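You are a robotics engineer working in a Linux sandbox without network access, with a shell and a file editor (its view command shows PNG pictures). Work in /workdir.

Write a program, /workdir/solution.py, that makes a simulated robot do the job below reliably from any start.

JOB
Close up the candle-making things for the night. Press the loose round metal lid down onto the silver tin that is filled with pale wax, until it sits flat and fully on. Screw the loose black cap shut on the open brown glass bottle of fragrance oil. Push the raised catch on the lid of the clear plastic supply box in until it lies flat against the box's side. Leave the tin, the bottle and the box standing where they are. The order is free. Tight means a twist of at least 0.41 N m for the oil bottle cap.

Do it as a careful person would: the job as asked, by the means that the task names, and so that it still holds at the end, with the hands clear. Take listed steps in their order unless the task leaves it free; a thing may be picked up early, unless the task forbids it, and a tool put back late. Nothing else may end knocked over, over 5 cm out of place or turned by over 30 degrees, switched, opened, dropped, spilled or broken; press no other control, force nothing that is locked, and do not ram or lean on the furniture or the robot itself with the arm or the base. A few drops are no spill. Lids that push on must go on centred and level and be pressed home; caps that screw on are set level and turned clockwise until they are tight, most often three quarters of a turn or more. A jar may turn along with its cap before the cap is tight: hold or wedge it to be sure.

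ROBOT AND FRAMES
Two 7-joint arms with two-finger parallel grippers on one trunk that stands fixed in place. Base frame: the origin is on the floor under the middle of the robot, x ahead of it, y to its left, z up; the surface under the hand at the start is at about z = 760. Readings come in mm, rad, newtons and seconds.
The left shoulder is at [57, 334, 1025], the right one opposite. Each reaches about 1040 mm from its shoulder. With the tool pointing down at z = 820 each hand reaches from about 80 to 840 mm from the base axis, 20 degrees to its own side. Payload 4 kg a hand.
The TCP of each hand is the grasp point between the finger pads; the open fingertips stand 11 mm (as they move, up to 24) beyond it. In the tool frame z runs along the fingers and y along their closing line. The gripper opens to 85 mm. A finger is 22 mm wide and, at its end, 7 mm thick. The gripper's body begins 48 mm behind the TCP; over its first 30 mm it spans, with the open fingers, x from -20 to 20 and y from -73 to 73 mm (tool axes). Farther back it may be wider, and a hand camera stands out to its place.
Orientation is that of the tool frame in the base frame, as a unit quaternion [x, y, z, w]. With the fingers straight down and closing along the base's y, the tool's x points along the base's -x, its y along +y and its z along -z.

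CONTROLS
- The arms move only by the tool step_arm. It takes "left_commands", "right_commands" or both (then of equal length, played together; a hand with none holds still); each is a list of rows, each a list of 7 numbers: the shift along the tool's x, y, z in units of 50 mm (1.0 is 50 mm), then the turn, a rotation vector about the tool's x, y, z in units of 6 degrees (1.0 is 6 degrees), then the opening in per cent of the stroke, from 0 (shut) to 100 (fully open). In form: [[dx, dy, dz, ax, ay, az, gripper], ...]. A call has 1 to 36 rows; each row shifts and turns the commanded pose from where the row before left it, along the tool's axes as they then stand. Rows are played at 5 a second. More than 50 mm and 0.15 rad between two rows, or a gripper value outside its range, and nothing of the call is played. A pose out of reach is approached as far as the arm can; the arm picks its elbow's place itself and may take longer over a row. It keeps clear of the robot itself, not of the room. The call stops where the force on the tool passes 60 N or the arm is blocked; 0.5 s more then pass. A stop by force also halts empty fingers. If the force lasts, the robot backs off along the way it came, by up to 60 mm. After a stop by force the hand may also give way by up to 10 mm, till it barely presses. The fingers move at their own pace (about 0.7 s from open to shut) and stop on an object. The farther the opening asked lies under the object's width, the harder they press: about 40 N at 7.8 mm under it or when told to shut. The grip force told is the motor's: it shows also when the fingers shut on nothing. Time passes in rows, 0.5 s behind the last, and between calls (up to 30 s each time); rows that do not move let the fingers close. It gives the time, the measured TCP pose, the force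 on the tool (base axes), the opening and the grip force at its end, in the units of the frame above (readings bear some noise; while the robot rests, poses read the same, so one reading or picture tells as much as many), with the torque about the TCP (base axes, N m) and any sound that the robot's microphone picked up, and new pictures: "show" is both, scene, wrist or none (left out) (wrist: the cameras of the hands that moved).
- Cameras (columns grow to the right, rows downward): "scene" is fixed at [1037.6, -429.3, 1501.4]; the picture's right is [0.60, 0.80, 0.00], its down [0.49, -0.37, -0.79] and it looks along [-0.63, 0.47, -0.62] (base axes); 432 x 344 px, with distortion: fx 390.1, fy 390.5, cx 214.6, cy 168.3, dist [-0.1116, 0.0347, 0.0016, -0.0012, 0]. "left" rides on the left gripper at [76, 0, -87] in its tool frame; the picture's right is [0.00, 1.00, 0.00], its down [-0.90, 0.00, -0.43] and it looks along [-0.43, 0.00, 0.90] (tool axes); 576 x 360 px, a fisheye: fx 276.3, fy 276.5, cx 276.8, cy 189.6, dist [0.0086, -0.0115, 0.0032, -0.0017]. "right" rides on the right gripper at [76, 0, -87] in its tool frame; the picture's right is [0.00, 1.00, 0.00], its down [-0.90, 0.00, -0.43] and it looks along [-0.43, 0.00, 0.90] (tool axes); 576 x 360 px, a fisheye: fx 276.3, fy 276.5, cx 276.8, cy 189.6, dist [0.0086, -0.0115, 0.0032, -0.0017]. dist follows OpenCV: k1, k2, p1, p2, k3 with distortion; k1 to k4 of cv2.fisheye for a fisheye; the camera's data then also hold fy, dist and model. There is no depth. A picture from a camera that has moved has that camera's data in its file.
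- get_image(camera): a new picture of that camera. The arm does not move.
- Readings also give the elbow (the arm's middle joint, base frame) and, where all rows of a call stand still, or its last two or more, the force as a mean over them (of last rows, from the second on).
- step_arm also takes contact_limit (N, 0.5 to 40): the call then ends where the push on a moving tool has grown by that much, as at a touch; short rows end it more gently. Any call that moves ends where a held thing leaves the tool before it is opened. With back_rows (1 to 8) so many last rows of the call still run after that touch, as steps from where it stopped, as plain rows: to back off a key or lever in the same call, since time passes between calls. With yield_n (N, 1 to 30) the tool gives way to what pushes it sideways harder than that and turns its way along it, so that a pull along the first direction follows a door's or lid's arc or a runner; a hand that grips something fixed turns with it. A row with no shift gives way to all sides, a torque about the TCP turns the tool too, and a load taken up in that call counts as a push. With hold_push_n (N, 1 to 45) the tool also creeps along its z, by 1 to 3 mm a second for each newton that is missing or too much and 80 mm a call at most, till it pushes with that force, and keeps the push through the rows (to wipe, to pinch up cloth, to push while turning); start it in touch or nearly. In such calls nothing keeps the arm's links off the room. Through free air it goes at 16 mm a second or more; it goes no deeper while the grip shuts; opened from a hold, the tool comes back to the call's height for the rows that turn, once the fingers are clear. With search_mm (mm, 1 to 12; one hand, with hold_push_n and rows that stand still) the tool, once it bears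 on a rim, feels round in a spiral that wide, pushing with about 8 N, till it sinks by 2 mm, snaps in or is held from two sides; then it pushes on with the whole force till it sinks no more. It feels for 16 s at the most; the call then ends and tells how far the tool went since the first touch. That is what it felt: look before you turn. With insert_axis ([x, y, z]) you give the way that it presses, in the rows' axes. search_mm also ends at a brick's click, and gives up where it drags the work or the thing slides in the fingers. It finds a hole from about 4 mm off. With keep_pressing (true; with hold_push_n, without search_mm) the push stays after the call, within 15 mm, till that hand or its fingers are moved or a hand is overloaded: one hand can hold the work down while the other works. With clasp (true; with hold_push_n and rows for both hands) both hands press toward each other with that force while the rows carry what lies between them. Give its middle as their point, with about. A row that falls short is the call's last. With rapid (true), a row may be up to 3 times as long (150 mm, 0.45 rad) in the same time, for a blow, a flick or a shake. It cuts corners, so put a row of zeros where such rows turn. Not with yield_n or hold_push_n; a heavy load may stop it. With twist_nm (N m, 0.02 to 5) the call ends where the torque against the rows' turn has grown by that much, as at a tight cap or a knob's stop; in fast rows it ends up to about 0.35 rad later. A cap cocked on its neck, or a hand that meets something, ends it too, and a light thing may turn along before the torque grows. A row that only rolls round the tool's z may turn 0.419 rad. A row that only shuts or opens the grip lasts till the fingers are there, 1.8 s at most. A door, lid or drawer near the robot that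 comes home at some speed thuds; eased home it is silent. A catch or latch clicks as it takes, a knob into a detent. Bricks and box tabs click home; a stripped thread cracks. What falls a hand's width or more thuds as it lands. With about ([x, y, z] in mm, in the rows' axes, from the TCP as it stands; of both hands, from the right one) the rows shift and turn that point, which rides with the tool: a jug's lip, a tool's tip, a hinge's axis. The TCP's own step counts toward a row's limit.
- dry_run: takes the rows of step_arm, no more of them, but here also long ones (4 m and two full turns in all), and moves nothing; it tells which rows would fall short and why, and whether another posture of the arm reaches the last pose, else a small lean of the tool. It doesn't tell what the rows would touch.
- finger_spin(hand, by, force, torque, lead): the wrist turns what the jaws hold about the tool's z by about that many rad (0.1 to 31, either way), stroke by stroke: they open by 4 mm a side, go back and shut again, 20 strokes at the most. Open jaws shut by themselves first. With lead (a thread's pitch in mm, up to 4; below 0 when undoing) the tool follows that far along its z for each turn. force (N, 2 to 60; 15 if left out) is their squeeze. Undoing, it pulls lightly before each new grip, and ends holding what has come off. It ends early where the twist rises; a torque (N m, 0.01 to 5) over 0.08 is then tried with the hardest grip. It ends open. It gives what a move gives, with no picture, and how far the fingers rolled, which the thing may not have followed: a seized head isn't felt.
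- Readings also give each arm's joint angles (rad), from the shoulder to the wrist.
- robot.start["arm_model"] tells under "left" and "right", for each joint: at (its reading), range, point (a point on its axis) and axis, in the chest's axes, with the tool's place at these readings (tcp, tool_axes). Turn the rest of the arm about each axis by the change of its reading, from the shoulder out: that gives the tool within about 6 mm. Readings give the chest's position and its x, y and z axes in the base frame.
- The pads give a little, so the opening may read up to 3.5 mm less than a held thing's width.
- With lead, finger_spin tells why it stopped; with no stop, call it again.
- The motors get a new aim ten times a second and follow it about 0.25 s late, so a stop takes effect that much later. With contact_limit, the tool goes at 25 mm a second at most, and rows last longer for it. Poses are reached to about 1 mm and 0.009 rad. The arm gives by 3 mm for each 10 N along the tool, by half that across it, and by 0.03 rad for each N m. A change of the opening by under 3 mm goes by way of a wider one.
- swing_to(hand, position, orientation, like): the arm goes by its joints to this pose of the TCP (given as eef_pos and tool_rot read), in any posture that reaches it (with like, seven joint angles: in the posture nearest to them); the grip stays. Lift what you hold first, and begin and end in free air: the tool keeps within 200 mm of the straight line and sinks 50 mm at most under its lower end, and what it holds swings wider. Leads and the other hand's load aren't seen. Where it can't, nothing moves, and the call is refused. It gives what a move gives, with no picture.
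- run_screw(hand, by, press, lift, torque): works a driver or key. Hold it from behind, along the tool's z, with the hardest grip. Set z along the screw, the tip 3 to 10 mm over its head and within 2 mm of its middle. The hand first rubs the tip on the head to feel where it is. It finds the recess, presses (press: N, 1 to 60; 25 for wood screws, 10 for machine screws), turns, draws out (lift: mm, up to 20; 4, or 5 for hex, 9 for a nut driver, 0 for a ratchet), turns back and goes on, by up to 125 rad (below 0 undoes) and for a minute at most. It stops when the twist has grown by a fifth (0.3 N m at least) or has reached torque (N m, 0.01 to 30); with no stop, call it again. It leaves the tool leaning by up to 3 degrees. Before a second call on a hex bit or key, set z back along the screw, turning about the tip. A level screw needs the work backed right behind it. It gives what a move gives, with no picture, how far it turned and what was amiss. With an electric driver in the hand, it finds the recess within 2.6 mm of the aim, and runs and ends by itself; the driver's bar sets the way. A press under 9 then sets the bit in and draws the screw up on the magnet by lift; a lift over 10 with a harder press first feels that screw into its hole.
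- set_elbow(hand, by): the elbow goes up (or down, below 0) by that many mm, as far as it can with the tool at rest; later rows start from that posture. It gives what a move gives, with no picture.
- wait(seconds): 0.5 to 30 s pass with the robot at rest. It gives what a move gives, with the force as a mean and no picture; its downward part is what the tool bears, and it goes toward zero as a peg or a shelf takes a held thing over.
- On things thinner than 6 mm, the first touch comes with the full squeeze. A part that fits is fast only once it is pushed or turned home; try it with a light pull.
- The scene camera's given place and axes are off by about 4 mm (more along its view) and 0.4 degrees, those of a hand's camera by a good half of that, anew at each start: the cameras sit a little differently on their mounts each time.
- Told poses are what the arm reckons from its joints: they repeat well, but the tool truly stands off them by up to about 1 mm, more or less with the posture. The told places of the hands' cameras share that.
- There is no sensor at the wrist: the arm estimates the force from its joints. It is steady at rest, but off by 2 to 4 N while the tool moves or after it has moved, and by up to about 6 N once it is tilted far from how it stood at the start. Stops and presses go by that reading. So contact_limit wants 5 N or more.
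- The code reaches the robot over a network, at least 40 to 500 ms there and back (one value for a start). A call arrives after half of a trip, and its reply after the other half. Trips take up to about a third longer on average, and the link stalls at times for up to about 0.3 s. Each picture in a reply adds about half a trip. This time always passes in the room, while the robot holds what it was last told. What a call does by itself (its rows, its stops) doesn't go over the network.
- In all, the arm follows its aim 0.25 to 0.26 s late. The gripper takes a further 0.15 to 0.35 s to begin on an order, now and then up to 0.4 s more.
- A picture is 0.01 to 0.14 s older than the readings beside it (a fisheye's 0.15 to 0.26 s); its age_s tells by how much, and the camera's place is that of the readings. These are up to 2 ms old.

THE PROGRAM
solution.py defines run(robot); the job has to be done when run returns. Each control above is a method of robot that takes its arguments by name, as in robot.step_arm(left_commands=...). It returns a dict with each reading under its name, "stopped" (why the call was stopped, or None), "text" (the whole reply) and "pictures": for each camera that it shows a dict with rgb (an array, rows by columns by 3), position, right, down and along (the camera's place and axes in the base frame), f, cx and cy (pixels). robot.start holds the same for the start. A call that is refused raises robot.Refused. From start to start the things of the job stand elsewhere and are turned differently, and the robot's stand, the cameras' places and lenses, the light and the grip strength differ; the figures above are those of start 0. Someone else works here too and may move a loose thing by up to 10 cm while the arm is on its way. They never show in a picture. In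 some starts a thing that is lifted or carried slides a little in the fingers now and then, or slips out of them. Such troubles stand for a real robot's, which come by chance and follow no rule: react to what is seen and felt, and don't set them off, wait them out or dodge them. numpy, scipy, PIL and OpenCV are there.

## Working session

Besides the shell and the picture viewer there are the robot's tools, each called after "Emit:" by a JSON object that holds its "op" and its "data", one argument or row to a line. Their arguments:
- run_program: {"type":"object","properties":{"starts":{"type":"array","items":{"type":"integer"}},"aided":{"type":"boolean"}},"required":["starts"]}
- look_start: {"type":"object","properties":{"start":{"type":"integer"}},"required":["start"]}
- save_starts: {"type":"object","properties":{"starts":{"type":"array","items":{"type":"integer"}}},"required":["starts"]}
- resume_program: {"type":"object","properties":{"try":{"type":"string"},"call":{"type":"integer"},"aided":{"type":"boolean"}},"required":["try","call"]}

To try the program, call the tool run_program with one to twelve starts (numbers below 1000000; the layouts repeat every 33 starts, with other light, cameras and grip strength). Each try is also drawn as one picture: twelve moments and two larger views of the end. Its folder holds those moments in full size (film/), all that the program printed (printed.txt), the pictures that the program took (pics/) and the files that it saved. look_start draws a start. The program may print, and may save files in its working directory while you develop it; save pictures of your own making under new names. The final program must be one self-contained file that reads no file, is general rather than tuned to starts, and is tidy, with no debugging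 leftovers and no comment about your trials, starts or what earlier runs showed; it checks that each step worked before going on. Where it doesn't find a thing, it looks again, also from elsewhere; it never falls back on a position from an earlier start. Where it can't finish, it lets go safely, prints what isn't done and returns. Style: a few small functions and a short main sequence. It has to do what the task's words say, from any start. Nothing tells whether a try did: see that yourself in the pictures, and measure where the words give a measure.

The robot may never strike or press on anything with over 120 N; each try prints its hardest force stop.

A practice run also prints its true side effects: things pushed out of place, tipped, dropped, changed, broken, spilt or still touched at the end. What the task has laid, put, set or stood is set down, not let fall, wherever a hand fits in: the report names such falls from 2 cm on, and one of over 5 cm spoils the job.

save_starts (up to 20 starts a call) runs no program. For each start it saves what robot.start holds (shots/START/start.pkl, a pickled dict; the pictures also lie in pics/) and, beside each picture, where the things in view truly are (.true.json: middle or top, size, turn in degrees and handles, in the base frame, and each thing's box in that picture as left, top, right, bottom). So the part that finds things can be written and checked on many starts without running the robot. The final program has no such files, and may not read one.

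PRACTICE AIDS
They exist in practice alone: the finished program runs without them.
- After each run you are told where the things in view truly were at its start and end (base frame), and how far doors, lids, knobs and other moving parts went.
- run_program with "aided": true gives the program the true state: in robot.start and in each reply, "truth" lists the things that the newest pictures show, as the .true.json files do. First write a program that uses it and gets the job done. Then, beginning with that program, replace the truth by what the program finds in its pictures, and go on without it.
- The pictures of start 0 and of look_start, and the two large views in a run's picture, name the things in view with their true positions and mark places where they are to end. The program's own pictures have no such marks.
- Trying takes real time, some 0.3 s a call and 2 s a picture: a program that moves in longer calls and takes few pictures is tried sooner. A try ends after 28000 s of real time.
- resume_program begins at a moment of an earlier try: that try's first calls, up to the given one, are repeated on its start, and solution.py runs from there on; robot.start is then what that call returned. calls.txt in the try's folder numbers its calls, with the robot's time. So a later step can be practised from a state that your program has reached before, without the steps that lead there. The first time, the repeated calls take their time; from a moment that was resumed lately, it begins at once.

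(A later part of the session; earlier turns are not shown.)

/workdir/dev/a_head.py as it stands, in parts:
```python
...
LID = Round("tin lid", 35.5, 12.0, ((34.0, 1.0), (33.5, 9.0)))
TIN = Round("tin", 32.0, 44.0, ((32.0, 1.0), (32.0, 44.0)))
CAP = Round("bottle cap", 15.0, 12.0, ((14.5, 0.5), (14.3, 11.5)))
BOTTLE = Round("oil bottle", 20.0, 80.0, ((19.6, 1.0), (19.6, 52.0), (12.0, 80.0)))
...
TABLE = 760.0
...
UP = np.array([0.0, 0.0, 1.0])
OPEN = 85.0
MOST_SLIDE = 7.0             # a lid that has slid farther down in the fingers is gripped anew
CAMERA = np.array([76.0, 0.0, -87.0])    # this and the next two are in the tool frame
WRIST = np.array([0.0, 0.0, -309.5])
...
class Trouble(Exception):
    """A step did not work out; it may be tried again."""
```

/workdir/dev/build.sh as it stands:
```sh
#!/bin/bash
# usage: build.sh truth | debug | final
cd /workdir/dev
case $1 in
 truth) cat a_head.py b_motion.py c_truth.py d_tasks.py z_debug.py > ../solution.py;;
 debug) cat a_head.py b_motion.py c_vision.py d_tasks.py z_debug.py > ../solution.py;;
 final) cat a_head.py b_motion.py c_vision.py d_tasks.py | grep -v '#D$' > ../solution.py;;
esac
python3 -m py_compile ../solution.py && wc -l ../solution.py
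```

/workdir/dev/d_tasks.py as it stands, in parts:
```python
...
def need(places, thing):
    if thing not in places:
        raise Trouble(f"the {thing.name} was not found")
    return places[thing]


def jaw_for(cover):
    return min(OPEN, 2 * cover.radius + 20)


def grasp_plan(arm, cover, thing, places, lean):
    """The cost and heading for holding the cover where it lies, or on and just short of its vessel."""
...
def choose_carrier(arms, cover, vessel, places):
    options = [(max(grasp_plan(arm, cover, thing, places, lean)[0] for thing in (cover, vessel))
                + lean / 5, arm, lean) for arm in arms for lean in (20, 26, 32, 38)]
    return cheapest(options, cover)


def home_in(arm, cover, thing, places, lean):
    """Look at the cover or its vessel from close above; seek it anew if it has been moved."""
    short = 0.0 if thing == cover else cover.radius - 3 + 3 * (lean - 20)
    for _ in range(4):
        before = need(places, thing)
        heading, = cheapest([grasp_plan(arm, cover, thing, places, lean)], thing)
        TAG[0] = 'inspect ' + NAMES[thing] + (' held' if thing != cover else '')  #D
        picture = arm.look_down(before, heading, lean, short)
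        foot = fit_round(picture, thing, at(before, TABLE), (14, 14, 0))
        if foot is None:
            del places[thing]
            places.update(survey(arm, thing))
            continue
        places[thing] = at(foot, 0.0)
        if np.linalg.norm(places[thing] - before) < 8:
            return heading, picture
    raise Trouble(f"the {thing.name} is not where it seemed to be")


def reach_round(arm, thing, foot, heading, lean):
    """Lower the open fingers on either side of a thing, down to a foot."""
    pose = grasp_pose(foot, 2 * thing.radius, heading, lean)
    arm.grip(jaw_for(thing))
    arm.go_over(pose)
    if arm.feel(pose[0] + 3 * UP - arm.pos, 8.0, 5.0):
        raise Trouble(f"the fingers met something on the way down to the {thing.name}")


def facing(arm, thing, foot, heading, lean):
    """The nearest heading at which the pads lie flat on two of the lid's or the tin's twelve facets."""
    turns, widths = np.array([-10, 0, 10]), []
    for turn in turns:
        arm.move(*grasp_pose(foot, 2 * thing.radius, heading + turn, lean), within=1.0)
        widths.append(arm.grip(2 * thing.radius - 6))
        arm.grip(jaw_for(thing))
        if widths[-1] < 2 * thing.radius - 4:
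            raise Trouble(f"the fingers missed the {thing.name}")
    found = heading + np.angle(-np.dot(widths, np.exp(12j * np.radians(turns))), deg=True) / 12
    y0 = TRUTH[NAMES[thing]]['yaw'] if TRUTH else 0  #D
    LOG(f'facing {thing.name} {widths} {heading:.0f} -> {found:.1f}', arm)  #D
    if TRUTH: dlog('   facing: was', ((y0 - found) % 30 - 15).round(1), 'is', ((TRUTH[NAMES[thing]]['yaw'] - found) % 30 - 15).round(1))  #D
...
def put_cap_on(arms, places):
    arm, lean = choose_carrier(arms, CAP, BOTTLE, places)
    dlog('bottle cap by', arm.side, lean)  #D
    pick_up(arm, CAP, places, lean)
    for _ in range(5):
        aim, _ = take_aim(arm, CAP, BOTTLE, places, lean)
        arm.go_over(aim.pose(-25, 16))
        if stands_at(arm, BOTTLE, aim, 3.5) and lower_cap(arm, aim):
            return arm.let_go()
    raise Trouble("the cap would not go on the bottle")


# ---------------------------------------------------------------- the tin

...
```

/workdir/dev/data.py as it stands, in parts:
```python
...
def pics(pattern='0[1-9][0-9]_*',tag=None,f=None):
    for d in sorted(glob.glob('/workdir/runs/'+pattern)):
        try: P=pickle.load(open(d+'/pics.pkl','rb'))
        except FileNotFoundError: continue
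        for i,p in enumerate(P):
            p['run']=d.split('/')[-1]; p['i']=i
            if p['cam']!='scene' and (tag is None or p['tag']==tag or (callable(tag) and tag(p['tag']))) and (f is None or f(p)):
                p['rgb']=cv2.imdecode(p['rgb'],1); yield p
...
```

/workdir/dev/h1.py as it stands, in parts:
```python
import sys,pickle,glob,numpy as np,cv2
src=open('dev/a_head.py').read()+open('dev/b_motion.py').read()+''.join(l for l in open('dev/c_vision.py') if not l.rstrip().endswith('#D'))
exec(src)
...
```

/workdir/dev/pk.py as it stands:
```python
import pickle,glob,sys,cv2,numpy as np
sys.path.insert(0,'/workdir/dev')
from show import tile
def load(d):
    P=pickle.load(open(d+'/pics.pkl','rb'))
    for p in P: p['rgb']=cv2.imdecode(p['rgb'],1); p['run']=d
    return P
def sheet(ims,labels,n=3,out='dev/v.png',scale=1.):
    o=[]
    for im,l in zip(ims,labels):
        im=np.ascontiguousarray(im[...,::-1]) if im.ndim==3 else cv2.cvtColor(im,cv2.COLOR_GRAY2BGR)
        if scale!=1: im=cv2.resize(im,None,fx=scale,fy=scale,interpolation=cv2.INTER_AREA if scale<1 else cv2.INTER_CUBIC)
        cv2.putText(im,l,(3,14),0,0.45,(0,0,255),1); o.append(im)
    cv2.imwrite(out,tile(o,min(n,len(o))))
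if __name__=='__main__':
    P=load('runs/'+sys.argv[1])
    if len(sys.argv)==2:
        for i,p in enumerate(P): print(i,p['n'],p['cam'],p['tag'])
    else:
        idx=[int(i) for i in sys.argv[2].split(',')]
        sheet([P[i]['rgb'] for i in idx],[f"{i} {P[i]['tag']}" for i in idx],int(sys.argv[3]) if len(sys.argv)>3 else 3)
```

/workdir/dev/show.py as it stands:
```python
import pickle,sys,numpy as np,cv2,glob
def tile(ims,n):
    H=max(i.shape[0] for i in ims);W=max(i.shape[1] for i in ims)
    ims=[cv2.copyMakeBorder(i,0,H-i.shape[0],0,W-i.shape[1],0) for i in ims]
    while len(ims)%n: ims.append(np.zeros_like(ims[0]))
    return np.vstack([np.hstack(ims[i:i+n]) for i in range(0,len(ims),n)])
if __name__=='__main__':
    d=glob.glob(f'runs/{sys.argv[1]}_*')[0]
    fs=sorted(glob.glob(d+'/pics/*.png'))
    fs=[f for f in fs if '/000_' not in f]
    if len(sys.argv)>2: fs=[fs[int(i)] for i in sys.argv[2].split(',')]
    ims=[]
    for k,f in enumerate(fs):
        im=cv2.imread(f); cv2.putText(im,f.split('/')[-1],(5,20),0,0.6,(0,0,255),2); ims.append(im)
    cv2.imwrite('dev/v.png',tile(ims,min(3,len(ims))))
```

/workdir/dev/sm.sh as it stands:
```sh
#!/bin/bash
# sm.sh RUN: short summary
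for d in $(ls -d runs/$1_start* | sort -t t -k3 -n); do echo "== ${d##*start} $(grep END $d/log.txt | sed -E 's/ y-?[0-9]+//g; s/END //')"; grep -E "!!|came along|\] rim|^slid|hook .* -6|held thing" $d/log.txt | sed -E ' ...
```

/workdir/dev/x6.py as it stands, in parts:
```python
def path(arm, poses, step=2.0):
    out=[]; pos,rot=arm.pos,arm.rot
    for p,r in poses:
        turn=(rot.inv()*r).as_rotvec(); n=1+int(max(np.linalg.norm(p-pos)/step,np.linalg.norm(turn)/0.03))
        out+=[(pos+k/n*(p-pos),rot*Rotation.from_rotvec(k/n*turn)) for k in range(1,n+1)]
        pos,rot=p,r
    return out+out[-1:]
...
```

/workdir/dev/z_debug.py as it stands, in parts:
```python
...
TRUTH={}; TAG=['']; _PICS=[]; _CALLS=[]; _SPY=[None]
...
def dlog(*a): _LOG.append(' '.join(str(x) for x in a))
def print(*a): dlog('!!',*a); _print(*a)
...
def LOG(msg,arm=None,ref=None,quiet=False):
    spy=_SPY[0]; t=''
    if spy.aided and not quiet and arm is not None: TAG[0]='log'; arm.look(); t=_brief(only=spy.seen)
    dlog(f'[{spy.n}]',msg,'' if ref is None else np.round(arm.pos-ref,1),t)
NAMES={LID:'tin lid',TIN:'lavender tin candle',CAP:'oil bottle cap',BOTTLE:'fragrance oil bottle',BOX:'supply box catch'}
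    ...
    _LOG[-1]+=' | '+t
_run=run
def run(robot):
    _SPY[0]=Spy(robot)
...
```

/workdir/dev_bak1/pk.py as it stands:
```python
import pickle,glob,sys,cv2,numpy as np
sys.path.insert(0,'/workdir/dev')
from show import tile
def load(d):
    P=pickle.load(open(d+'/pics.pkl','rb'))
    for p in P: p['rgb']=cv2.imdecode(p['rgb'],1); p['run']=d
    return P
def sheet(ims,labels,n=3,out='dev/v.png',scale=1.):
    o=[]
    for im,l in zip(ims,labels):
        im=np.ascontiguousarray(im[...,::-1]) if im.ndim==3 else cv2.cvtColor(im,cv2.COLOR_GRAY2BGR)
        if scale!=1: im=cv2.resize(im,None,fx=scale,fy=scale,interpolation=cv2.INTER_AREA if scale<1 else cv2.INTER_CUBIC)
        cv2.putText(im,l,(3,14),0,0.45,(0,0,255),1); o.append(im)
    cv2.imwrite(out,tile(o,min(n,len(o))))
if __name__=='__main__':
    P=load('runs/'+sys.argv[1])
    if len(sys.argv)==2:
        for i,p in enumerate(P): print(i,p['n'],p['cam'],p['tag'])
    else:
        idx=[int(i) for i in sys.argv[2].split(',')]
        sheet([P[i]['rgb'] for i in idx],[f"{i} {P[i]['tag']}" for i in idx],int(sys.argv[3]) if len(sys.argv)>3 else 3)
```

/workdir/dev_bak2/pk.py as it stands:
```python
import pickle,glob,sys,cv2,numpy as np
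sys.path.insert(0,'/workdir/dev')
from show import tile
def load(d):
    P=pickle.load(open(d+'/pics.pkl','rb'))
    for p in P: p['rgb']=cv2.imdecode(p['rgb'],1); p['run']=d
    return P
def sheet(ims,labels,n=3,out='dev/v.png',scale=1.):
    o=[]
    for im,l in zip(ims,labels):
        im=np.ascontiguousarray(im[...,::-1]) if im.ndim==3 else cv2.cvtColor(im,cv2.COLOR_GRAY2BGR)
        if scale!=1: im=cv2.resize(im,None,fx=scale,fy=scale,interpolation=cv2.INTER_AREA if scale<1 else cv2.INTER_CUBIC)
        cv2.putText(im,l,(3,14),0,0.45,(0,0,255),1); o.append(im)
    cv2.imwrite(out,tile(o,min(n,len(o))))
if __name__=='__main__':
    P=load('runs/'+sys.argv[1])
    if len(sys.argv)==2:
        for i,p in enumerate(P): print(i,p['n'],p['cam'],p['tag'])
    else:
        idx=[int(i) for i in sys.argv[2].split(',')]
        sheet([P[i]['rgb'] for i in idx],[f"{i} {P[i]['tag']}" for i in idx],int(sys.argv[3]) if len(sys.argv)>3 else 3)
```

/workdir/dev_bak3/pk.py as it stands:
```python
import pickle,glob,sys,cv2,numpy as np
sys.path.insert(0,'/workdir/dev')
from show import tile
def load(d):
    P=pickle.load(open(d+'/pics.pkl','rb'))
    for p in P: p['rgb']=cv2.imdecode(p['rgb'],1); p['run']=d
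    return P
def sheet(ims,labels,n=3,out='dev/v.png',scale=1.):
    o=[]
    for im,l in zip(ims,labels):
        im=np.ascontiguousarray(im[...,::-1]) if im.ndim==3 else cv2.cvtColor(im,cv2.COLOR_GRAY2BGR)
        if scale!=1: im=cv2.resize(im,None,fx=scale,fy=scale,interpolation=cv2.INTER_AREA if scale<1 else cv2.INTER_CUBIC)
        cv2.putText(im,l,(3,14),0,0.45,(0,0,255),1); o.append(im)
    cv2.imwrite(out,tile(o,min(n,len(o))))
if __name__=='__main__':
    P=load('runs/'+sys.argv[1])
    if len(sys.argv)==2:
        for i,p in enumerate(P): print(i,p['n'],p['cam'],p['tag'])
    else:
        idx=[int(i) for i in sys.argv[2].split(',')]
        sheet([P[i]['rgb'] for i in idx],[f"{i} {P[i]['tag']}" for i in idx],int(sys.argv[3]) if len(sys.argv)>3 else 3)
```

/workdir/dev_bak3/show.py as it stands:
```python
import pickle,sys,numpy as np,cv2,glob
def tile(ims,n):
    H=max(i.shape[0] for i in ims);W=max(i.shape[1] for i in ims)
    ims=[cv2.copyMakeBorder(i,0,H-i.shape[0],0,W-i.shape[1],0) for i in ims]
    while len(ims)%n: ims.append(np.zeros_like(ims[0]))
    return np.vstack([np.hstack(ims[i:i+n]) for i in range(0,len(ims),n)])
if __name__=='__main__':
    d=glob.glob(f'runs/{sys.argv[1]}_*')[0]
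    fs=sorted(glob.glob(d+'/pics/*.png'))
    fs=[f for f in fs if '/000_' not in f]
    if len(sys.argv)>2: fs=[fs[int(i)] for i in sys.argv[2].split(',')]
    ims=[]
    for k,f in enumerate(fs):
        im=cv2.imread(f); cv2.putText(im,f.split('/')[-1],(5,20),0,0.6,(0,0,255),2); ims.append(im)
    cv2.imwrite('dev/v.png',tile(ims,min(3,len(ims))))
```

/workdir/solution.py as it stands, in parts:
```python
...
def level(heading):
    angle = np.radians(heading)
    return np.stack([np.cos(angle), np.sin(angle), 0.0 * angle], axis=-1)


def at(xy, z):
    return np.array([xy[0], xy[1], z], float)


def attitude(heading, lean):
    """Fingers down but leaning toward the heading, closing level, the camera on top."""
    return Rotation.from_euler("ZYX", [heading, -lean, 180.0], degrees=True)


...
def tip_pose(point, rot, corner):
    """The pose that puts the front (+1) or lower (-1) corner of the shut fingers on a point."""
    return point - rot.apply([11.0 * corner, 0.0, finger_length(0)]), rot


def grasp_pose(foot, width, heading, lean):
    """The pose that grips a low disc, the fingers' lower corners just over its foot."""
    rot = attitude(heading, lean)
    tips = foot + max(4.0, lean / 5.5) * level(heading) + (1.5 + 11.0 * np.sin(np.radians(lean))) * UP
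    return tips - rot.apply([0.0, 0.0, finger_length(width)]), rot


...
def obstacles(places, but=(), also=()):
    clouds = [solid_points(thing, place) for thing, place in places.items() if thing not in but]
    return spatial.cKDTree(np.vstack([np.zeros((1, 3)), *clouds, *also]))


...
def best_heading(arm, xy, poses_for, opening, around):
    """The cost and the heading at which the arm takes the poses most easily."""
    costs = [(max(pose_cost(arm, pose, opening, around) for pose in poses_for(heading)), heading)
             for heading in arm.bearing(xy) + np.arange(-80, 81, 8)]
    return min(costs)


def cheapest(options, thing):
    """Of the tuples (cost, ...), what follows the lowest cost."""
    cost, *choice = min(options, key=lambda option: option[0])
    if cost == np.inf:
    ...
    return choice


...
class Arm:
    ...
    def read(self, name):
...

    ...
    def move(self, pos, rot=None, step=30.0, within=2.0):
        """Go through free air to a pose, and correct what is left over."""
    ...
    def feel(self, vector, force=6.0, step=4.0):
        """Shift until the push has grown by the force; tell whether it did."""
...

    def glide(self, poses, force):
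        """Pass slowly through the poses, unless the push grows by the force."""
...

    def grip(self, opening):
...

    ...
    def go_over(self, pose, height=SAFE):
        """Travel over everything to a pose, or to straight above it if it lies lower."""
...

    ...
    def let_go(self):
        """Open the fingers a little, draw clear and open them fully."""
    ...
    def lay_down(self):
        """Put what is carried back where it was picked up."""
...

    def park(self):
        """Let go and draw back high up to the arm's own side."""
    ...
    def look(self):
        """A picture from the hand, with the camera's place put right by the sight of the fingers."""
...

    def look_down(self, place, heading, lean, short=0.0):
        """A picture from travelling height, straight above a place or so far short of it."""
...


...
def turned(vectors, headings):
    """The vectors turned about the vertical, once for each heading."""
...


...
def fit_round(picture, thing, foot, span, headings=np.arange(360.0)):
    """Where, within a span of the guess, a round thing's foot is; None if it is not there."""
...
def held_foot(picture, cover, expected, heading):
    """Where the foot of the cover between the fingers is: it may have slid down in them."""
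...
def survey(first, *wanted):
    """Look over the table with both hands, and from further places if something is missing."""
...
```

```bash
cd /workdir && python3 - <<'E'
import pickle,numpy as np
C=pickle.load(open('/workdir/runs/038_start120/calls.pkl','rb'))
for n,k,kw,r in C[13:30]:
    if k!='get_image': print(n,kw.get('contact_limit'),np.round(r.get('left_eef_pos',[0]),0),r.get('left_opening'),r.get('left_grasp_force'),r.get('left_ft_force'),bool(r.get('stopped')),round(r.get('time',0),1),r.get('heard'))
P=pickle.load(open('/workdir/runs/038_start120/pics.pkl','rb'))
for i,p in enumerate(P[:10]):
    t=p['truth']
    print(i,p['n'],p['cam'],p['tag'],[(k[-6:],t[k]['centre'],t[k]['yaw'],t[k]['tilt']) for k in ('lavender tin candle',) if k in p['seen']])
E
grep -rh -o '"name": "[^"]*"' shots/*/pics/*.true.json | sort | uniq -c | sort -rn | head -40
```

```text
15 None [640. 300. 872.] 85.2 0.0 [-0.4, 1.5, -0.4] False 36.8 None
17 None [640. 300. 873.] 85.2 0.0 [0.1, 0.5, 0.3] False 38.3 None
18 None [712. 297. 873.] 85.2 0.0 [-1.1, 1.4, 0.3] False 39.8 None
19 8.0 [713. 297. 816.] 85.2 0.1 [-0.5, 2.3, 0.8] False 42.9 None
20 None [714. 298. 814.] 85.2 0.1 [0.8, 2.4, 3.6] False 44.2 None
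21 None [712. 296. 813.] 86.0 2.5 [0.6, 1.9, 5.1] False 45.2 None
22 None [712. 296. 813.] 86.4 3.0 [-0.6, 0.3, 8.9] False 46.4 None
23 None [712. 299. 812.] 86.8 3.8 [-1.4, -1.6, 9.3] False 47.5 None
24 None [711. 301. 805.] 58.4 0.0 [0.3, 1.5, -0.7] False 49.1 None
25 None [711. 301. 805.] 84.4 0.1 [0.1, 2.0, -1.1] False 50.8 None
26 None [711. 301. 805.] 84.4 0.1 [0.2, 1.7, -0.8] False 51.9 None
27 None [712. 301. 874.] 84.4 0.0 [-0.1, 1.5, -1.1] False 53.6 None
28 None [710. 301. 950.] 84.4 0.2 [-0.2, 0.6, 0.4] False 55.1 None
29 None [ 481.  321. 1029.] 84.4 0.0 [0.3, 1.0, 0.4] False 57.3 None
30 None [ 511.   60. 1029.] 84.4 0.0 [-0.8, 2.5, -2.6] False 60.0 None
0 4 left survey [('candle', [715.0, 297.0, 782.0], -98.0, 0)]
1 6 left survey [('candle', [715.0, 297.0, 782.0], -98.0, 0)]
2 8 left survey [('candle', [715.0, 297.0, 782.0], -98.0, 0)]
3 10 right survey [('candle', [715.0, 297.0, 782.0], -98.0, 0)]
4 12 right survey [('candle', [715.0, 297.0, 782.0], -98.0, 0)]
5 14 right survey [('candle', [715.0, 297.0, 782.0], -98.0, 0)]
6 16 left inspect lavender tin candle held [('candle', [715.0, 297.0, 782.0], -98.0, 0)]
7 31 left survey [('candle', [789.0, 290.0, 782.0], -18.0, 0)]
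8 33 left survey [('candle', [789.0, 290.0, 782.0], -18.0, 0)]
9 35 left survey [('candle', [789.0, 290.0, 782.0], -18.0, 0)]
    474 "name": "dye bottle"
    426 "name": "dye bottle cap"
    108 "name": "long tealight wick"
     99 "name": "supply box catch"
     99 "name": "lavender tin candle"
     99 "name": "fragrance oil bottle"
     96 "name": "supply box lid"
     45 "name": "lift-out tray"
     42 "name": "tin lid"
     42 "name": "oil bottle cap"
      3 "name": "tabbed wick"
```

View /workdir/runs/038_start120/film.png

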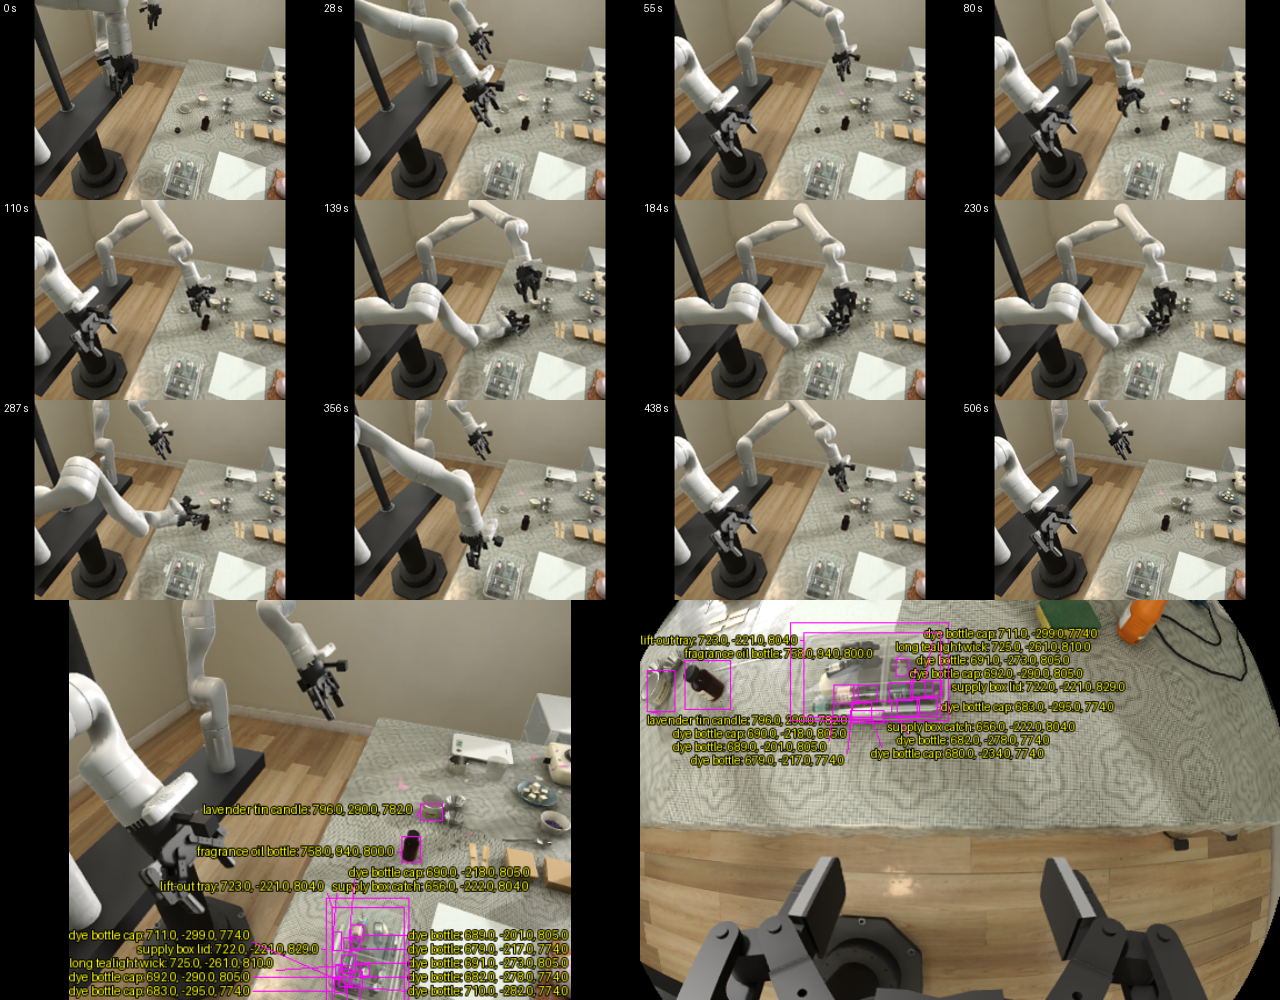

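```bash
cd /workdir && python3 - <<'E'
import pickle,numpy as np
s=pickle.load(open('shots/0/start.pkl','rb'))
for j in s['arm_model']['left']['joints'] if 'joints' in s['arm_model']['left'] else []: print(j)
print(s['arm_model']['left'].keys())
C=pickle.load(open('/workdir/runs/038_start126/calls.pkl','rb'))
for n,k,kw,r in C[100:114]:
    if k!='get_image': print(n,np.round(r.get('left_eef_pos',[0]),0),r.get('left_opening'),r.get('left_joint angles') or r.get('left_joint_angles'),bool(r.get('stopped')),round(r.get('time',0),1),r.get('heard'))
print(C[100][3].keys())
E
cat dev/x_common.py; python3 dev/pk.py 038_start126 | awk '$2>95 && $2<175' | grep -v survey
```

```text
dict_keys(['at', 'range', 'point', 'axis', 'slides', 'tcp', 'tool_axes'])
101 [594.  48. 874.] 85.2 [0.178, 0.707, -0.499, 1.593, 0.585, 0.616, -0.456] False 166.3 None
103 [594.  48. 874.] 50.1 [0.178, 0.707, -0.499, 1.593, 0.585, 0.616, -0.456] False 168.1 None
104 [594.  48. 883.] 50.1 [0.171, 0.695, -0.511, 1.585, 0.572, 0.637, -0.445] False 169.0 None
105 [627.  32. 883.] 50.1 [0.18, 0.777, -0.538, 1.428, 0.578, 0.73, -0.407] False 170.2 None
106 [626.  32. 790.] 50.1 [0.243, 0.892, -0.414, 1.508, 0.653, 0.515, -0.494] False 174.6 None
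107 [627.  32. 787.] 50.1 [0.25, 0.897, -0.405, 1.506, 0.654, 0.508, -0.506] False 175.5 None
108 [627.  32. 787.] 29.7 [0.251, 0.897, -0.403, 1.506, 0.654, 0.508, -0.506] False 177.1 None
109 [627.  32. 886.] 0.0 [0.185, 0.77, -0.531, 1.426, 0.571, 0.733, -0.414] False 178.9 None
110 [627.  32. 886.] 0.0 [0.187, 0.77, -0.529, 1.428, 0.571, 0.731, -0.412] True 179.7 None
111 [627.  32. 886.] 85.2 [0.185, 0.77, -0.529, 1.428, 0.571, 0.731, -0.412] False 181.7 None
112 [628.  32. 950.] 85.2 [0.168, 0.702, -0.576, 1.335, 0.506, 0.883, -0.346] False 183.0 None
113 [ 480.  320. 1030.] 85.2 [-0.466, -0.035, -0.475, 2.108, -0.026, 0.504, 0.012] False 185.4 None
114 [ 511.   60. 1030.] 85.2 [0.351, 0.316, -0.524, 1.738, 0.759, 0.867, -1.257] False 187.9 None
dict_keys(['stopped', 'time', 'left_eef_pos', 'left_tool_rot', 'left_ft_force', 'left_torque', 'left_opening', 'left_grasp_force', 'left_joint angles', 'left_elbow', 'right_eef_pos', 'right_tool_rot', 'right_ft_force', 'right_torque', 'right_opening', 'right_grasp_force', 'right_joint angles', 'right_elbow', "left joints allow a turn about the tool's z of", 'chest position', 'chest axes'])

def tr(robot, side='left'):
    T={t['name']:t for t in robot.get_image(camera=side)['truth']}
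    return T
def show(robot, arm, msg):
    T=tr(robot); l,c=T.get('tin lid'),T.get('lavender tin candle')
    ex=[x[:150] for x in arm.reply['text'].split('\n') if x.strip() and not x.startswith(('stops so far','taken','time:','left_','right_','chest','left joints','right joints','truth','pictures')) and 'changed by as much' not in x]
    print(msg, 'lid',l and [*map(int,l['centre']),'t',l['tilt'],'y',int(l['yaw'])],'tin',c and [*map(int,c['centre']),'t',c['tilt'],'y',int(c['yaw'])],'rel',l and c and (c['yaw']-l['yaw']+15)%30-15,'tcp',arm.pos.round(1),'F',arm.read('ft_force').round().tolist(),ex)
    return T
21 102 left inspect oil bottle cap
28 127 right inspect supply box catch
29 147 right inspect supply box catch after
36 163 left inspect oil bottle cap
37 172 left inspect fragrance oil bottle held
```

```bash
cd /workdir && python3 - <<'E'
import pickle,numpy as np
s=pickle.load(open('shots/0/start.pkl','rb'))
print(s['arm_model']['left']['range'], s['arm_model']['left']['at'])
C=pickle.load(open('/workdir/runs/038_start126/calls.pkl','rb'))
k="left joints allow a turn about the tool's z of"
for n,_,kw,r in C[100:114]:
    if k in r: print(n,r[k])
import sys; sys.path.insert(0,'dev')
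from pk import *
P=load('runs/038_start126')
ims=[P[i]['rgb'] for i in (21,36)]
ims=[cv2.resize(im[60:180,217:337],None,fx=3.5,fy=3.5,interpolation=cv2.INTER_CUBIC) for im in ims]
ims+= [np.uint8(255*(im/255.)**0.45) for im in ims]
sheet(ims,['up','down','up','down'],4)
E
```

```text
[[-3.05433, 3.05433], [-2.19911, 2.19911], [-3.05433, 3.05433], [0.03491, 2.53073], [-3.05433, 3.05433], [-2.04204, 2.04204], [-3.05433, 3.05433]] [-0.59743, 0.1021, 0.15691, 1.71967, -0.01606, 1.32052, -2.38447]
101 [3.84, -3.84]
103 [3.84, -3.84]
104 [3.84, -3.84]
105 [3.84, -3.84]
106 [3.84, -3.84]
107 [3.84, -3.84]
108 [3.84, -3.84]
109 [3.84, -3.84]
110 [3.84, -3.84]
111 [3.84, -3.84]
112 [3.84, -3.665]
113 [2.967, -4.189]
114 [4.712, -1.92]
```

View /workdir/dev/v.png

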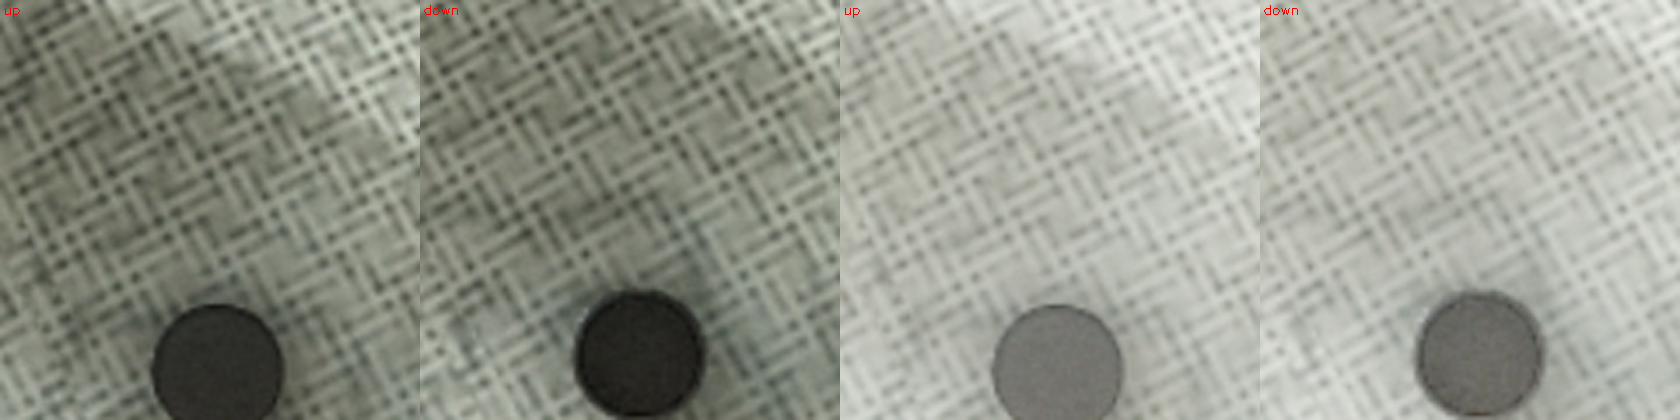

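```bash
cd /workdir && cp -r dev dev_bak4 && python3 - <<'E'
p='dev/d_tasks.py'; s=open(p).read()
a=s.index('def home_in'); b=s.index('# ---------------------------------------------------------------- the tin')
s=s[:a]+'''def home_in(arm, cover, thing, places, lean):
    """Look at the cover or its vessel from close above; seek it anew if it has been moved."""
    short = 0.0 if thing == cover else cover.radius - 3 + 3 * (lean - 20)
    for _ in range(4):
        before = need(places, thing)
        heading, = cheapest([grasp_plan(arm, cover, thing, places, lean)], thing)
        TAG[0] = 'inspect ' + NAMES[thing] + (' held' if thing != cover else '')  #D
        picture = arm.look_down(before, heading, lean, short)
        foot = fit_round(picture, thing, at(before, TABLE), (14, 14, 0))
        if foot is None:
            del places[thing]
            places.update(survey(arm, thing))
            continue
        places[thing] = at(foot, 0.0)
        if np.linalg.norm(places[thing] - before) < 8:
            return heading, picture
    raise Trouble(f"the {thing.name} is not where it seemed to be")


def stands_at(arm, vessel, place, heading, within):
    """Look, from just short of it, whether the tin or the bottle is still at its place."""
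    TAG[0] = 'near ' + NAMES[vessel]  #D
    foot, arc = at(place, TABLE), heading + np.arange(-75, 76)
    seen = fit_round(arm.look(), vessel, foot, (within + 3, within + 3, 0), arc)
    return seen is not None and np.linalg.norm(seen - foot) < within


def descend(arm, pose, thing):
    """Come down with care to just above a pose."""
    if arm.feel(pose[0] + 3 * UP - arm.pos, 8.0, 5.0):
        raise Trouble(f"the fingers met something on the way down to the {thing.name}")


def facing(arm, thing, foot, heading, lean):
    """The nearest heading at which the pads lie flat on two of the lid's or the tin's twelve facets."""
    turns, widths = np.array([-10, 0, 10]), []
    for turn in turns:
        arm.move(*grasp_pose(foot, 2 * thing.radius, heading + turn, lean), within=1.0)
        widths.append(arm.grip(2 * thing.radius - 6))
        arm.grip(jaw_for(thing))
        if widths[-1] < 2 * thing.radius - 4:
            raise Trouble(f"the fingers missed the {thing.name}")
    found = heading + np.angle(-np.dot(widths, np.exp(12j * np.radians(turns))), deg=True) / 12
    y0 = TRUTH[NAMES[thing]]['yaw'] if TRUTH else 0  #D
    LOG(f'facing {thing.name} {widths} {heading:.0f} -> {found:.1f}', arm)  #D
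    if TRUTH: dlog('   facing: was', ((y0 - found) % 30 - 15).round(1), 'is', ((TRUTH[NAMES[thing]]['yaw'] - found) % 30 - 15).round(1))  #D
    return found


def tin_facing(arm, places, lean):
    for _ in range(3):
        heading, _ = home_in(arm, LID, TIN, places, lean)
        foot = at(places[TIN], TABLE + TIN.height - 22)
        pos, rot = grasp_pose(foot, 2 * TIN.radius, heading, lean)
        arm.go_over((pos, rot))
        descend(arm, (pos + 22 * UP, rot), TIN)
        if stands_at(arm, TIN, foot, heading, 4.0):
            descend(arm, (pos, rot), TIN)
            return facing(arm, TIN, foot, heading, lean)
    raise Trouble("the tin is not where it seemed to be")


def pick_up(arm, cover, places, lean, heading=None):
    """Grip the cover where it lies; with no heading given, as it suits the arm and the lid's facets."""
    chosen = heading is not None
    if not chosen:
        heading, _ = home_in(arm, cover, cover, places, lean)
    foot = at(places[cover], TABLE)
    pose = grasp_pose(foot, 2 * cover.radius, heading, lean)
    arm.grip(jaw_for(cover))
    arm.go_over(pose)
    descend(arm, pose, cover)
    if cover == LID and not chosen:
        pose = grasp_pose(foot, 2 * LID.radius, facing(arm, LID, foot, heading, lean), lean)
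    arm.move(*pose, within=1.0)
    if abs(arm.grip(0.0) - 2 * cover.radius) > 3.5:
        raise Trouble(f"the fingers missed the {cover.name}")
    LOG(f'gripped {arm.read("opening")}', arm, None, True)  #D
    arm.taken_from = arm.pos, arm.rot


def check_held(arm, cover, slid=0.0):
    if abs(arm.read("opening") - 2 * cover.radius) > 4 or not -5 < slid < MOST_SLIDE:
        dlog('slid', slid)  #D
        raise Trouble(f"the {cover.name} has slipped in the fingers")


class Aim(namedtuple("Aim", "rim grip slid heading lean")):
    """A vessel's rim, the held cover's foot (tool frame), how far it has slid, the hand's attitude."""

    def pose(self, ahead, above, tilt=0.0, aside=0.0):
        """The pose that holds the cover's foot so far from the middle of the rim."""
        rot = attitude(self.heading, self.lean + tilt)
        foot = self.rim + turned(np.array([[ahead, aside, above]]), self.heading)[0]
        return foot - rot.apply(self.grip), rot

    def height(self, arm):
        """How far the cover's foot is above the rim."""
        return (arm.pos + arm.rot.apply(self.grip) - self.rim)[2]


def line_up(arm, cover, vessel, places, lean, facet=None):
    """See the held cover and its vessel in one picture, and bring it to just short of the rim."""
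    for _ in range(3):
        heading, picture = home_in(arm, cover, vessel, places, lean)
        check_held(arm, cover)
        expected = arm.pos - grasp_pose(np.zeros(3), 2 * cover.radius, heading, lean)[0]
        foot = held_foot(picture, cover, expected, heading)
        if facet is not None:
            heading += (facet - heading + 15) % 30 - 15
        aim = Aim(at(places[vessel], TABLE + vessel.height), arm.rot.inv().apply(foot - arm.pos),
                  (expected - foot)[2], heading, lean)
        check_held(arm, cover, aim.slid)
        arm.go_over(aim.pose(-25, 16))
        arm.move(*aim.pose(-25, 16), step=15.0)
        if stands_at(arm, vessel, aim.rim, heading, 3.5):
            return aim
    raise Trouble(f"the {vessel.name} is not where it seemed to be")


def lower_cap(arm, aim):
    """Bring the cap down level on the bottle's neck; tell whether it sinks over it."""
    arm.move(*aim.pose(0, 12), step=15.0, within=1.0)
    touched = arm.feel(-30 * UP, 6.0, 1.5)
    LOG(f'sunk {-aim.height(arm):.1f} {touched}', arm)  #D
    return touched and -14 < aim.height(arm) < -3


def tin_comes_along(arm, aim):
    """Lift the lid a little and look; if it holds the tin, set both down again."""
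    for ahead in (0, -25):
        arm.move(*aim.pose(ahead, 16), step=5.0)
    if stands_at(arm, TIN, aim.rim, aim.heading, 14.0):
        return False
    arm.move(*aim.pose(0, 16), step=5.0)
    LOG('tin came along', arm)  #D
    return arm.feel(-30 * UP, 10.0, 2.0)


def hook_lid(arm, aim, side):
    """Hook the tilted lid's edge over the tin's rim, draw the tin into it and fold the lid down.

    Tell whether it sinks over the rim.
    """
    arm.move(*aim.pose(0, 14, aside=12), step=15.0, within=1.0)
    arm.feel(-22 * UP, 5.0, 1.5)
    check_held(arm, LID, aim.slid + aim.height(arm))
    rim = aim.height(arm)  #D
    aim = aim._replace(rim=aim.rim + aim.height(arm) * UP)
    hook = [(-9, 3, 0), (-9, 3, 12), (3, 3, 12), (4, -2, 2)]
    arm.glide([aim.pose(0, 3, aside=12)]
              + [aim.pose(side * ahead, above, side * tilt) for ahead, above, tilt in hook], 15.0)
    aim = aim._replace(rim=aim.rim + 4 * side * level(aim.heading))
    for tilt, force in ((2, 5.0), (-6, 10.0)):
        arm.glide([aim.pose(0, aim.height(arm), tilt * side)], 15.0)
        arm.feel(-(7 + aim.height(arm)) * UP, force, 1.0)
        LOG(f'hook {side} tilt {tilt} rim {rim:.1f} slid {aim.slid:.1f} sunk {-aim.height(arm):.1f}', arm)  #D
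        if aim.height(arm) < -5.5:
            return True
        if aim.height(arm) > -1.5:
            break
    return tin_comes_along(arm, aim)


def push_over(arm, place, heading):
    """Topple the cap that stands on its edge, against the heading, with the shut fingertips."""
    pos, rot = tip_pose(at(place, TABLE + 22) + 22 * level(heading), attitude(heading, 10), -1)
    arm.grip(0.0)
    arm.go_over((pos, rot))
    descend(arm, (pos, rot), CAP)
    arm.feel(-36 * level(heading), 8.0, 3.0)
    arm.let_go()


def flip_poses(cover, place, heading):
    """The poses that take the lying cover and, after half a roll, set it down on its edge."""
    middle, slant = at(place, TABLE + cover.height / 2), FLIP[cover] / 2
    pos, rot = grasp_pose(at(place, TABLE), 2 * cover.radius, heading, slant + 8)
    roll = Rotation.from_rotvec(np.pi * attitude(heading, slant).apply(UP))
    return (pos, rot), (middle + roll.apply(pos - middle) + (cover.radius - 6) * UP, roll * rot)


def turn_over(arms, cover, places):
    """Turn the lying cover over. The lid topples from its edge by itself; the cap is pushed."""
    around = obstacles(places, but=(cover,))
    heading, arm = cheapest([(*best_heading(arm, places[cover], lambda h: flip_poses(cover, places[cover], h),
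                                            jaw_for(cover), around), arm) for arm in arms], cover)
    dlog('turn over', cover.name, arm.side, heading)  #D
    arm.partner.park()
    home_in(arm, cover, cover, places, 20)
    take, give = flip_poses(cover, places[cover], heading)
    pick_up(arm, cover, places, FLIP[cover] / 2 + 8, heading)
    way = -np.sign(arm.read("joint angles")[6])
    halfway = take[0], take[1] * Rotation.from_euler("z", 90 * way, degrees=True)
    LOG(f'taken {arm.read("joint angles")}', arm)  #D
    try:
        arm.go_over(halfway)
        arm.go_over(give)
        arm.feel(give[0] - 4 * UP - arm.pos, 6.0, 3.0)
        LOG(f'given {arm.read("joint angles")} {arm.pos - give[0]}', arm)  #D
    finally:
        arm.let_go()
        arm.go_over(halfway)
    LOG('released', arm)  #D
    if cover == CAP:
        STANDING(arms)  #D
        push_over(arm, places[CAP], heading)
        LOG('pushed over', arm)  #D


def put_lid_on(arms, places):
    """Put the lid on the tin, facet on facet. One that does not sink is turned over."""
    arm, lean = choose_carrier(arms, LID, TIN, places)
    dlog('tin lid by', arm.side, lean)  #D
    for side in (1, -1):
        facet = tin_facing(arm, places, lean)
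        pick_up(arm, LID, places, lean)
        if hook_lid(arm, line_up(arm, LID, TIN, places, lean, facet), side):
            return arm.let_go()
        arm.lay_down()
    turn_over(arms, LID, places)
    raise Trouble("the lid seemed to be upside down and has been turned over")


def put_cap_on(arms, places):
    """Put the cap on the bottle's neck. One that does not sink is turned over."""
    arm, lean = choose_carrier(arms, CAP, BOTTLE, places)
    dlog('bottle cap by', arm.side, lean)  #D
    pick_up(arm, CAP, places, lean)
    for _ in range(2):
        if lower_cap(arm, line_up(arm, CAP, BOTTLE, places, lean)):
            return arm.let_go()
    arm.lay_down()
    turn_over(arms, CAP, places)
    raise Trouble("the cap seemed to be upside down and has been turned over")


'''+s[b:]
s=s.replace("    for _ in range(5):\n        for name, job","    for _ in range(10):\n        for name, job")
open(p,'w').write(s)
p='dev/a_head.py'; s=open(p).read()
s=s.replace("MOST_SLIDE = 7.0             # a lid that has slid farther down in the fingers is gripped anew\n",
"MOST_SLIDE = 7.0             # a cover that has slid farther down in the fingers is gripped anew\nFLIP = {LID: 112, CAP: 90}   # how far the hand tips a cover that is to be turned over\n")
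open(p,'w').write(s)
s=open('dev/z_debug.py').read()
s=s.replace("_run=run\n","def STANDING(arms): pass\n_run=run\n")
open('dev/z_debug.py','w').write(s)
p='dev/sm.sh'; s=open(p).read()
s=s.replace('hook .* -6','tilt -6|turn over'); open(p,'w').write(s)
E
bash dev/build.sh debug; cat >> solution.py <<'E'
close_tin=close_box=lambda *a: None
def STANDING(arms):
    survey(arms[0])
    arms[0].look_down(TRUTH['oil bottle cap']['centre'], -20, 20); TAG[0]='standing'; arms[0].look()
def screw_tight(*a): pass
def hold_bottle(*a): pass
E
sed -n 158,163p runs/038_start126/calls.txt | cut -c1-120
```

```text
1133 ../solution.py
158 257.5 s step_arm
159 257.5 s get_image
160 260.0 s step_arm
161 260.0 s get_image
162 266.6 s step_arm
163 266.7 s get_image
```

Emit:
{"op": "resume_program", "data": {
  "try": "038_start126",
  "call": 113,
  "aided": true
}}

```text
start 126: the program ran to its end; ended at 491 s after 199 calls; force stops 0; side effects: scent bottle/cap on the floor; picture: runs/039_start126/film.png
truly, at the start (base frame, mm): lavender tin candle middle [774.0, 306.0, 782.0], turned 167.0 degrees; fragrance oil bottle middle [745.0, 56.0, 800.0], turned -15.0 degrees; supply box catch middle [648.0, -220.0, 813.0], turned to 80.0 degrees (shut 0.0, open 80.0); long tealight wick middle [688.0, -148.0, 810.0], turned -90.0 degrees; dye bottle middle [687.0, -200.0, 805.0], turned -178.0 degrees; dye bottle cap middle [687.0, -217.0, 805.0], turned -178.0 degrees; supply box lid middle [719.0, -220.0, 829.0], turned to -0.0 degrees (shut 0.0, open 115.0); dye bottle cap middle [684.0, -172.0, 774.0], turned 172.0 degrees; dye bottle middle [677.0, -216.0, 774.0], turned -178.0 degrees; dye bottle middle [688.0, -272.0, 805.0], turned -176.0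 degrees; dye bottle middle [687.0, -155.0, 774.0], turned 172.0 degrees; oil bottle cap middle [630.0, 30.0, 766.0], turned -90.0 degrees; dye bottle middle [729.0, -181.0, 805.0], turned 12.0 degrees; dye bottle cap middle [689.0, -289.0, 805.0], turned -176.0 degrees; dye bottle cap middle [732.0, -198.0, 805.0], turned 12.0 degrees; dye bottle middle [679.0, -277.0, 774.0], turned 3.0 degrees
truly, at the end (base frame, mm): lavender tin candle middle [785.0, 304.0, 782.0], turned 166.0 degrees; fragrance oil bottle middle [745.0, 56.0, 800.0], turned -15.0 degrees; supply box catch middle [648.0, -220.0, 813.0], turned to 80.0 degrees (shut 0.0, open 80.0); dye bottle cap middle [689.0, -289.0, 805.0], turned -176.0 degrees; dye bottle middle [688.0, -272.0, 805.0], turned -176.0 degrees; dye bottle cap middle [687.0, -217.0, 805.0], turned -178.0 degrees; dye bottle cap middle [680.0, -294.0, 774.0], turned 3.0 degrees; supply box lid middle [719.0, -220.0, 829.0], turned to -0.0 degrees (shut 0.0, open 115.0); dye bottle middle [679.0, -277.0, 774.0], turned 3.0 degrees; dye bottle middle [687.0, -200.0, 805.0], turned -178.0 degrees; dye bottle cap middle [677.0, -233.0, 774.0], turned -178.0 degrees; long tealight wick middle [722.0, -260.0, 810.0], turned -90.0 degrees; dye bottle middle [677.0, -216.0, 774.0], turned -178.0 degrees; dye bottle cap middle [707.0, -298.0, 774.0], turned 2.0 degrees; dye bottle middle [707.0, -281.0, 774.0], turned 2.0 degrees; lift-out tray middle [720.0, -220.0, 804.0], turned -90.0 degrees
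truly, parts that move: supply box catch turns from 0 (shut) to 80 (open) degrees: 80 at the start, 80 to 80 on the way, 80 at the end; supply box lid turns from 0 (shut) to 115 (open) degrees: -0 at the start, -0 to -0 on the way, -0 at the end
Trouble with screwing the cap on the bottle: the right hand fell 5 mm short
Trouble with clearing the left hand: the left hand fell 83 mm short
Trouble with clearing the left hand: the left hand fell 75 mm short
Trouble with clearing the right hand: the right hand was stopped: stopped in row 4 (right hand): the arm was blocked (hand on the other arm); the commanded pose is now the measured one
Trouble with clearing the right hand: the right hand was stopped: stopped in row 2 (right hand): the arm was blocked (hand on the other arm); the commanded pose is now the measured one
Trouble with screwing the cap on the bottle: the left hand was stopped: stopped in row 15 (left hand): the held thing left the tool; the commanded pose is now the measured one
```

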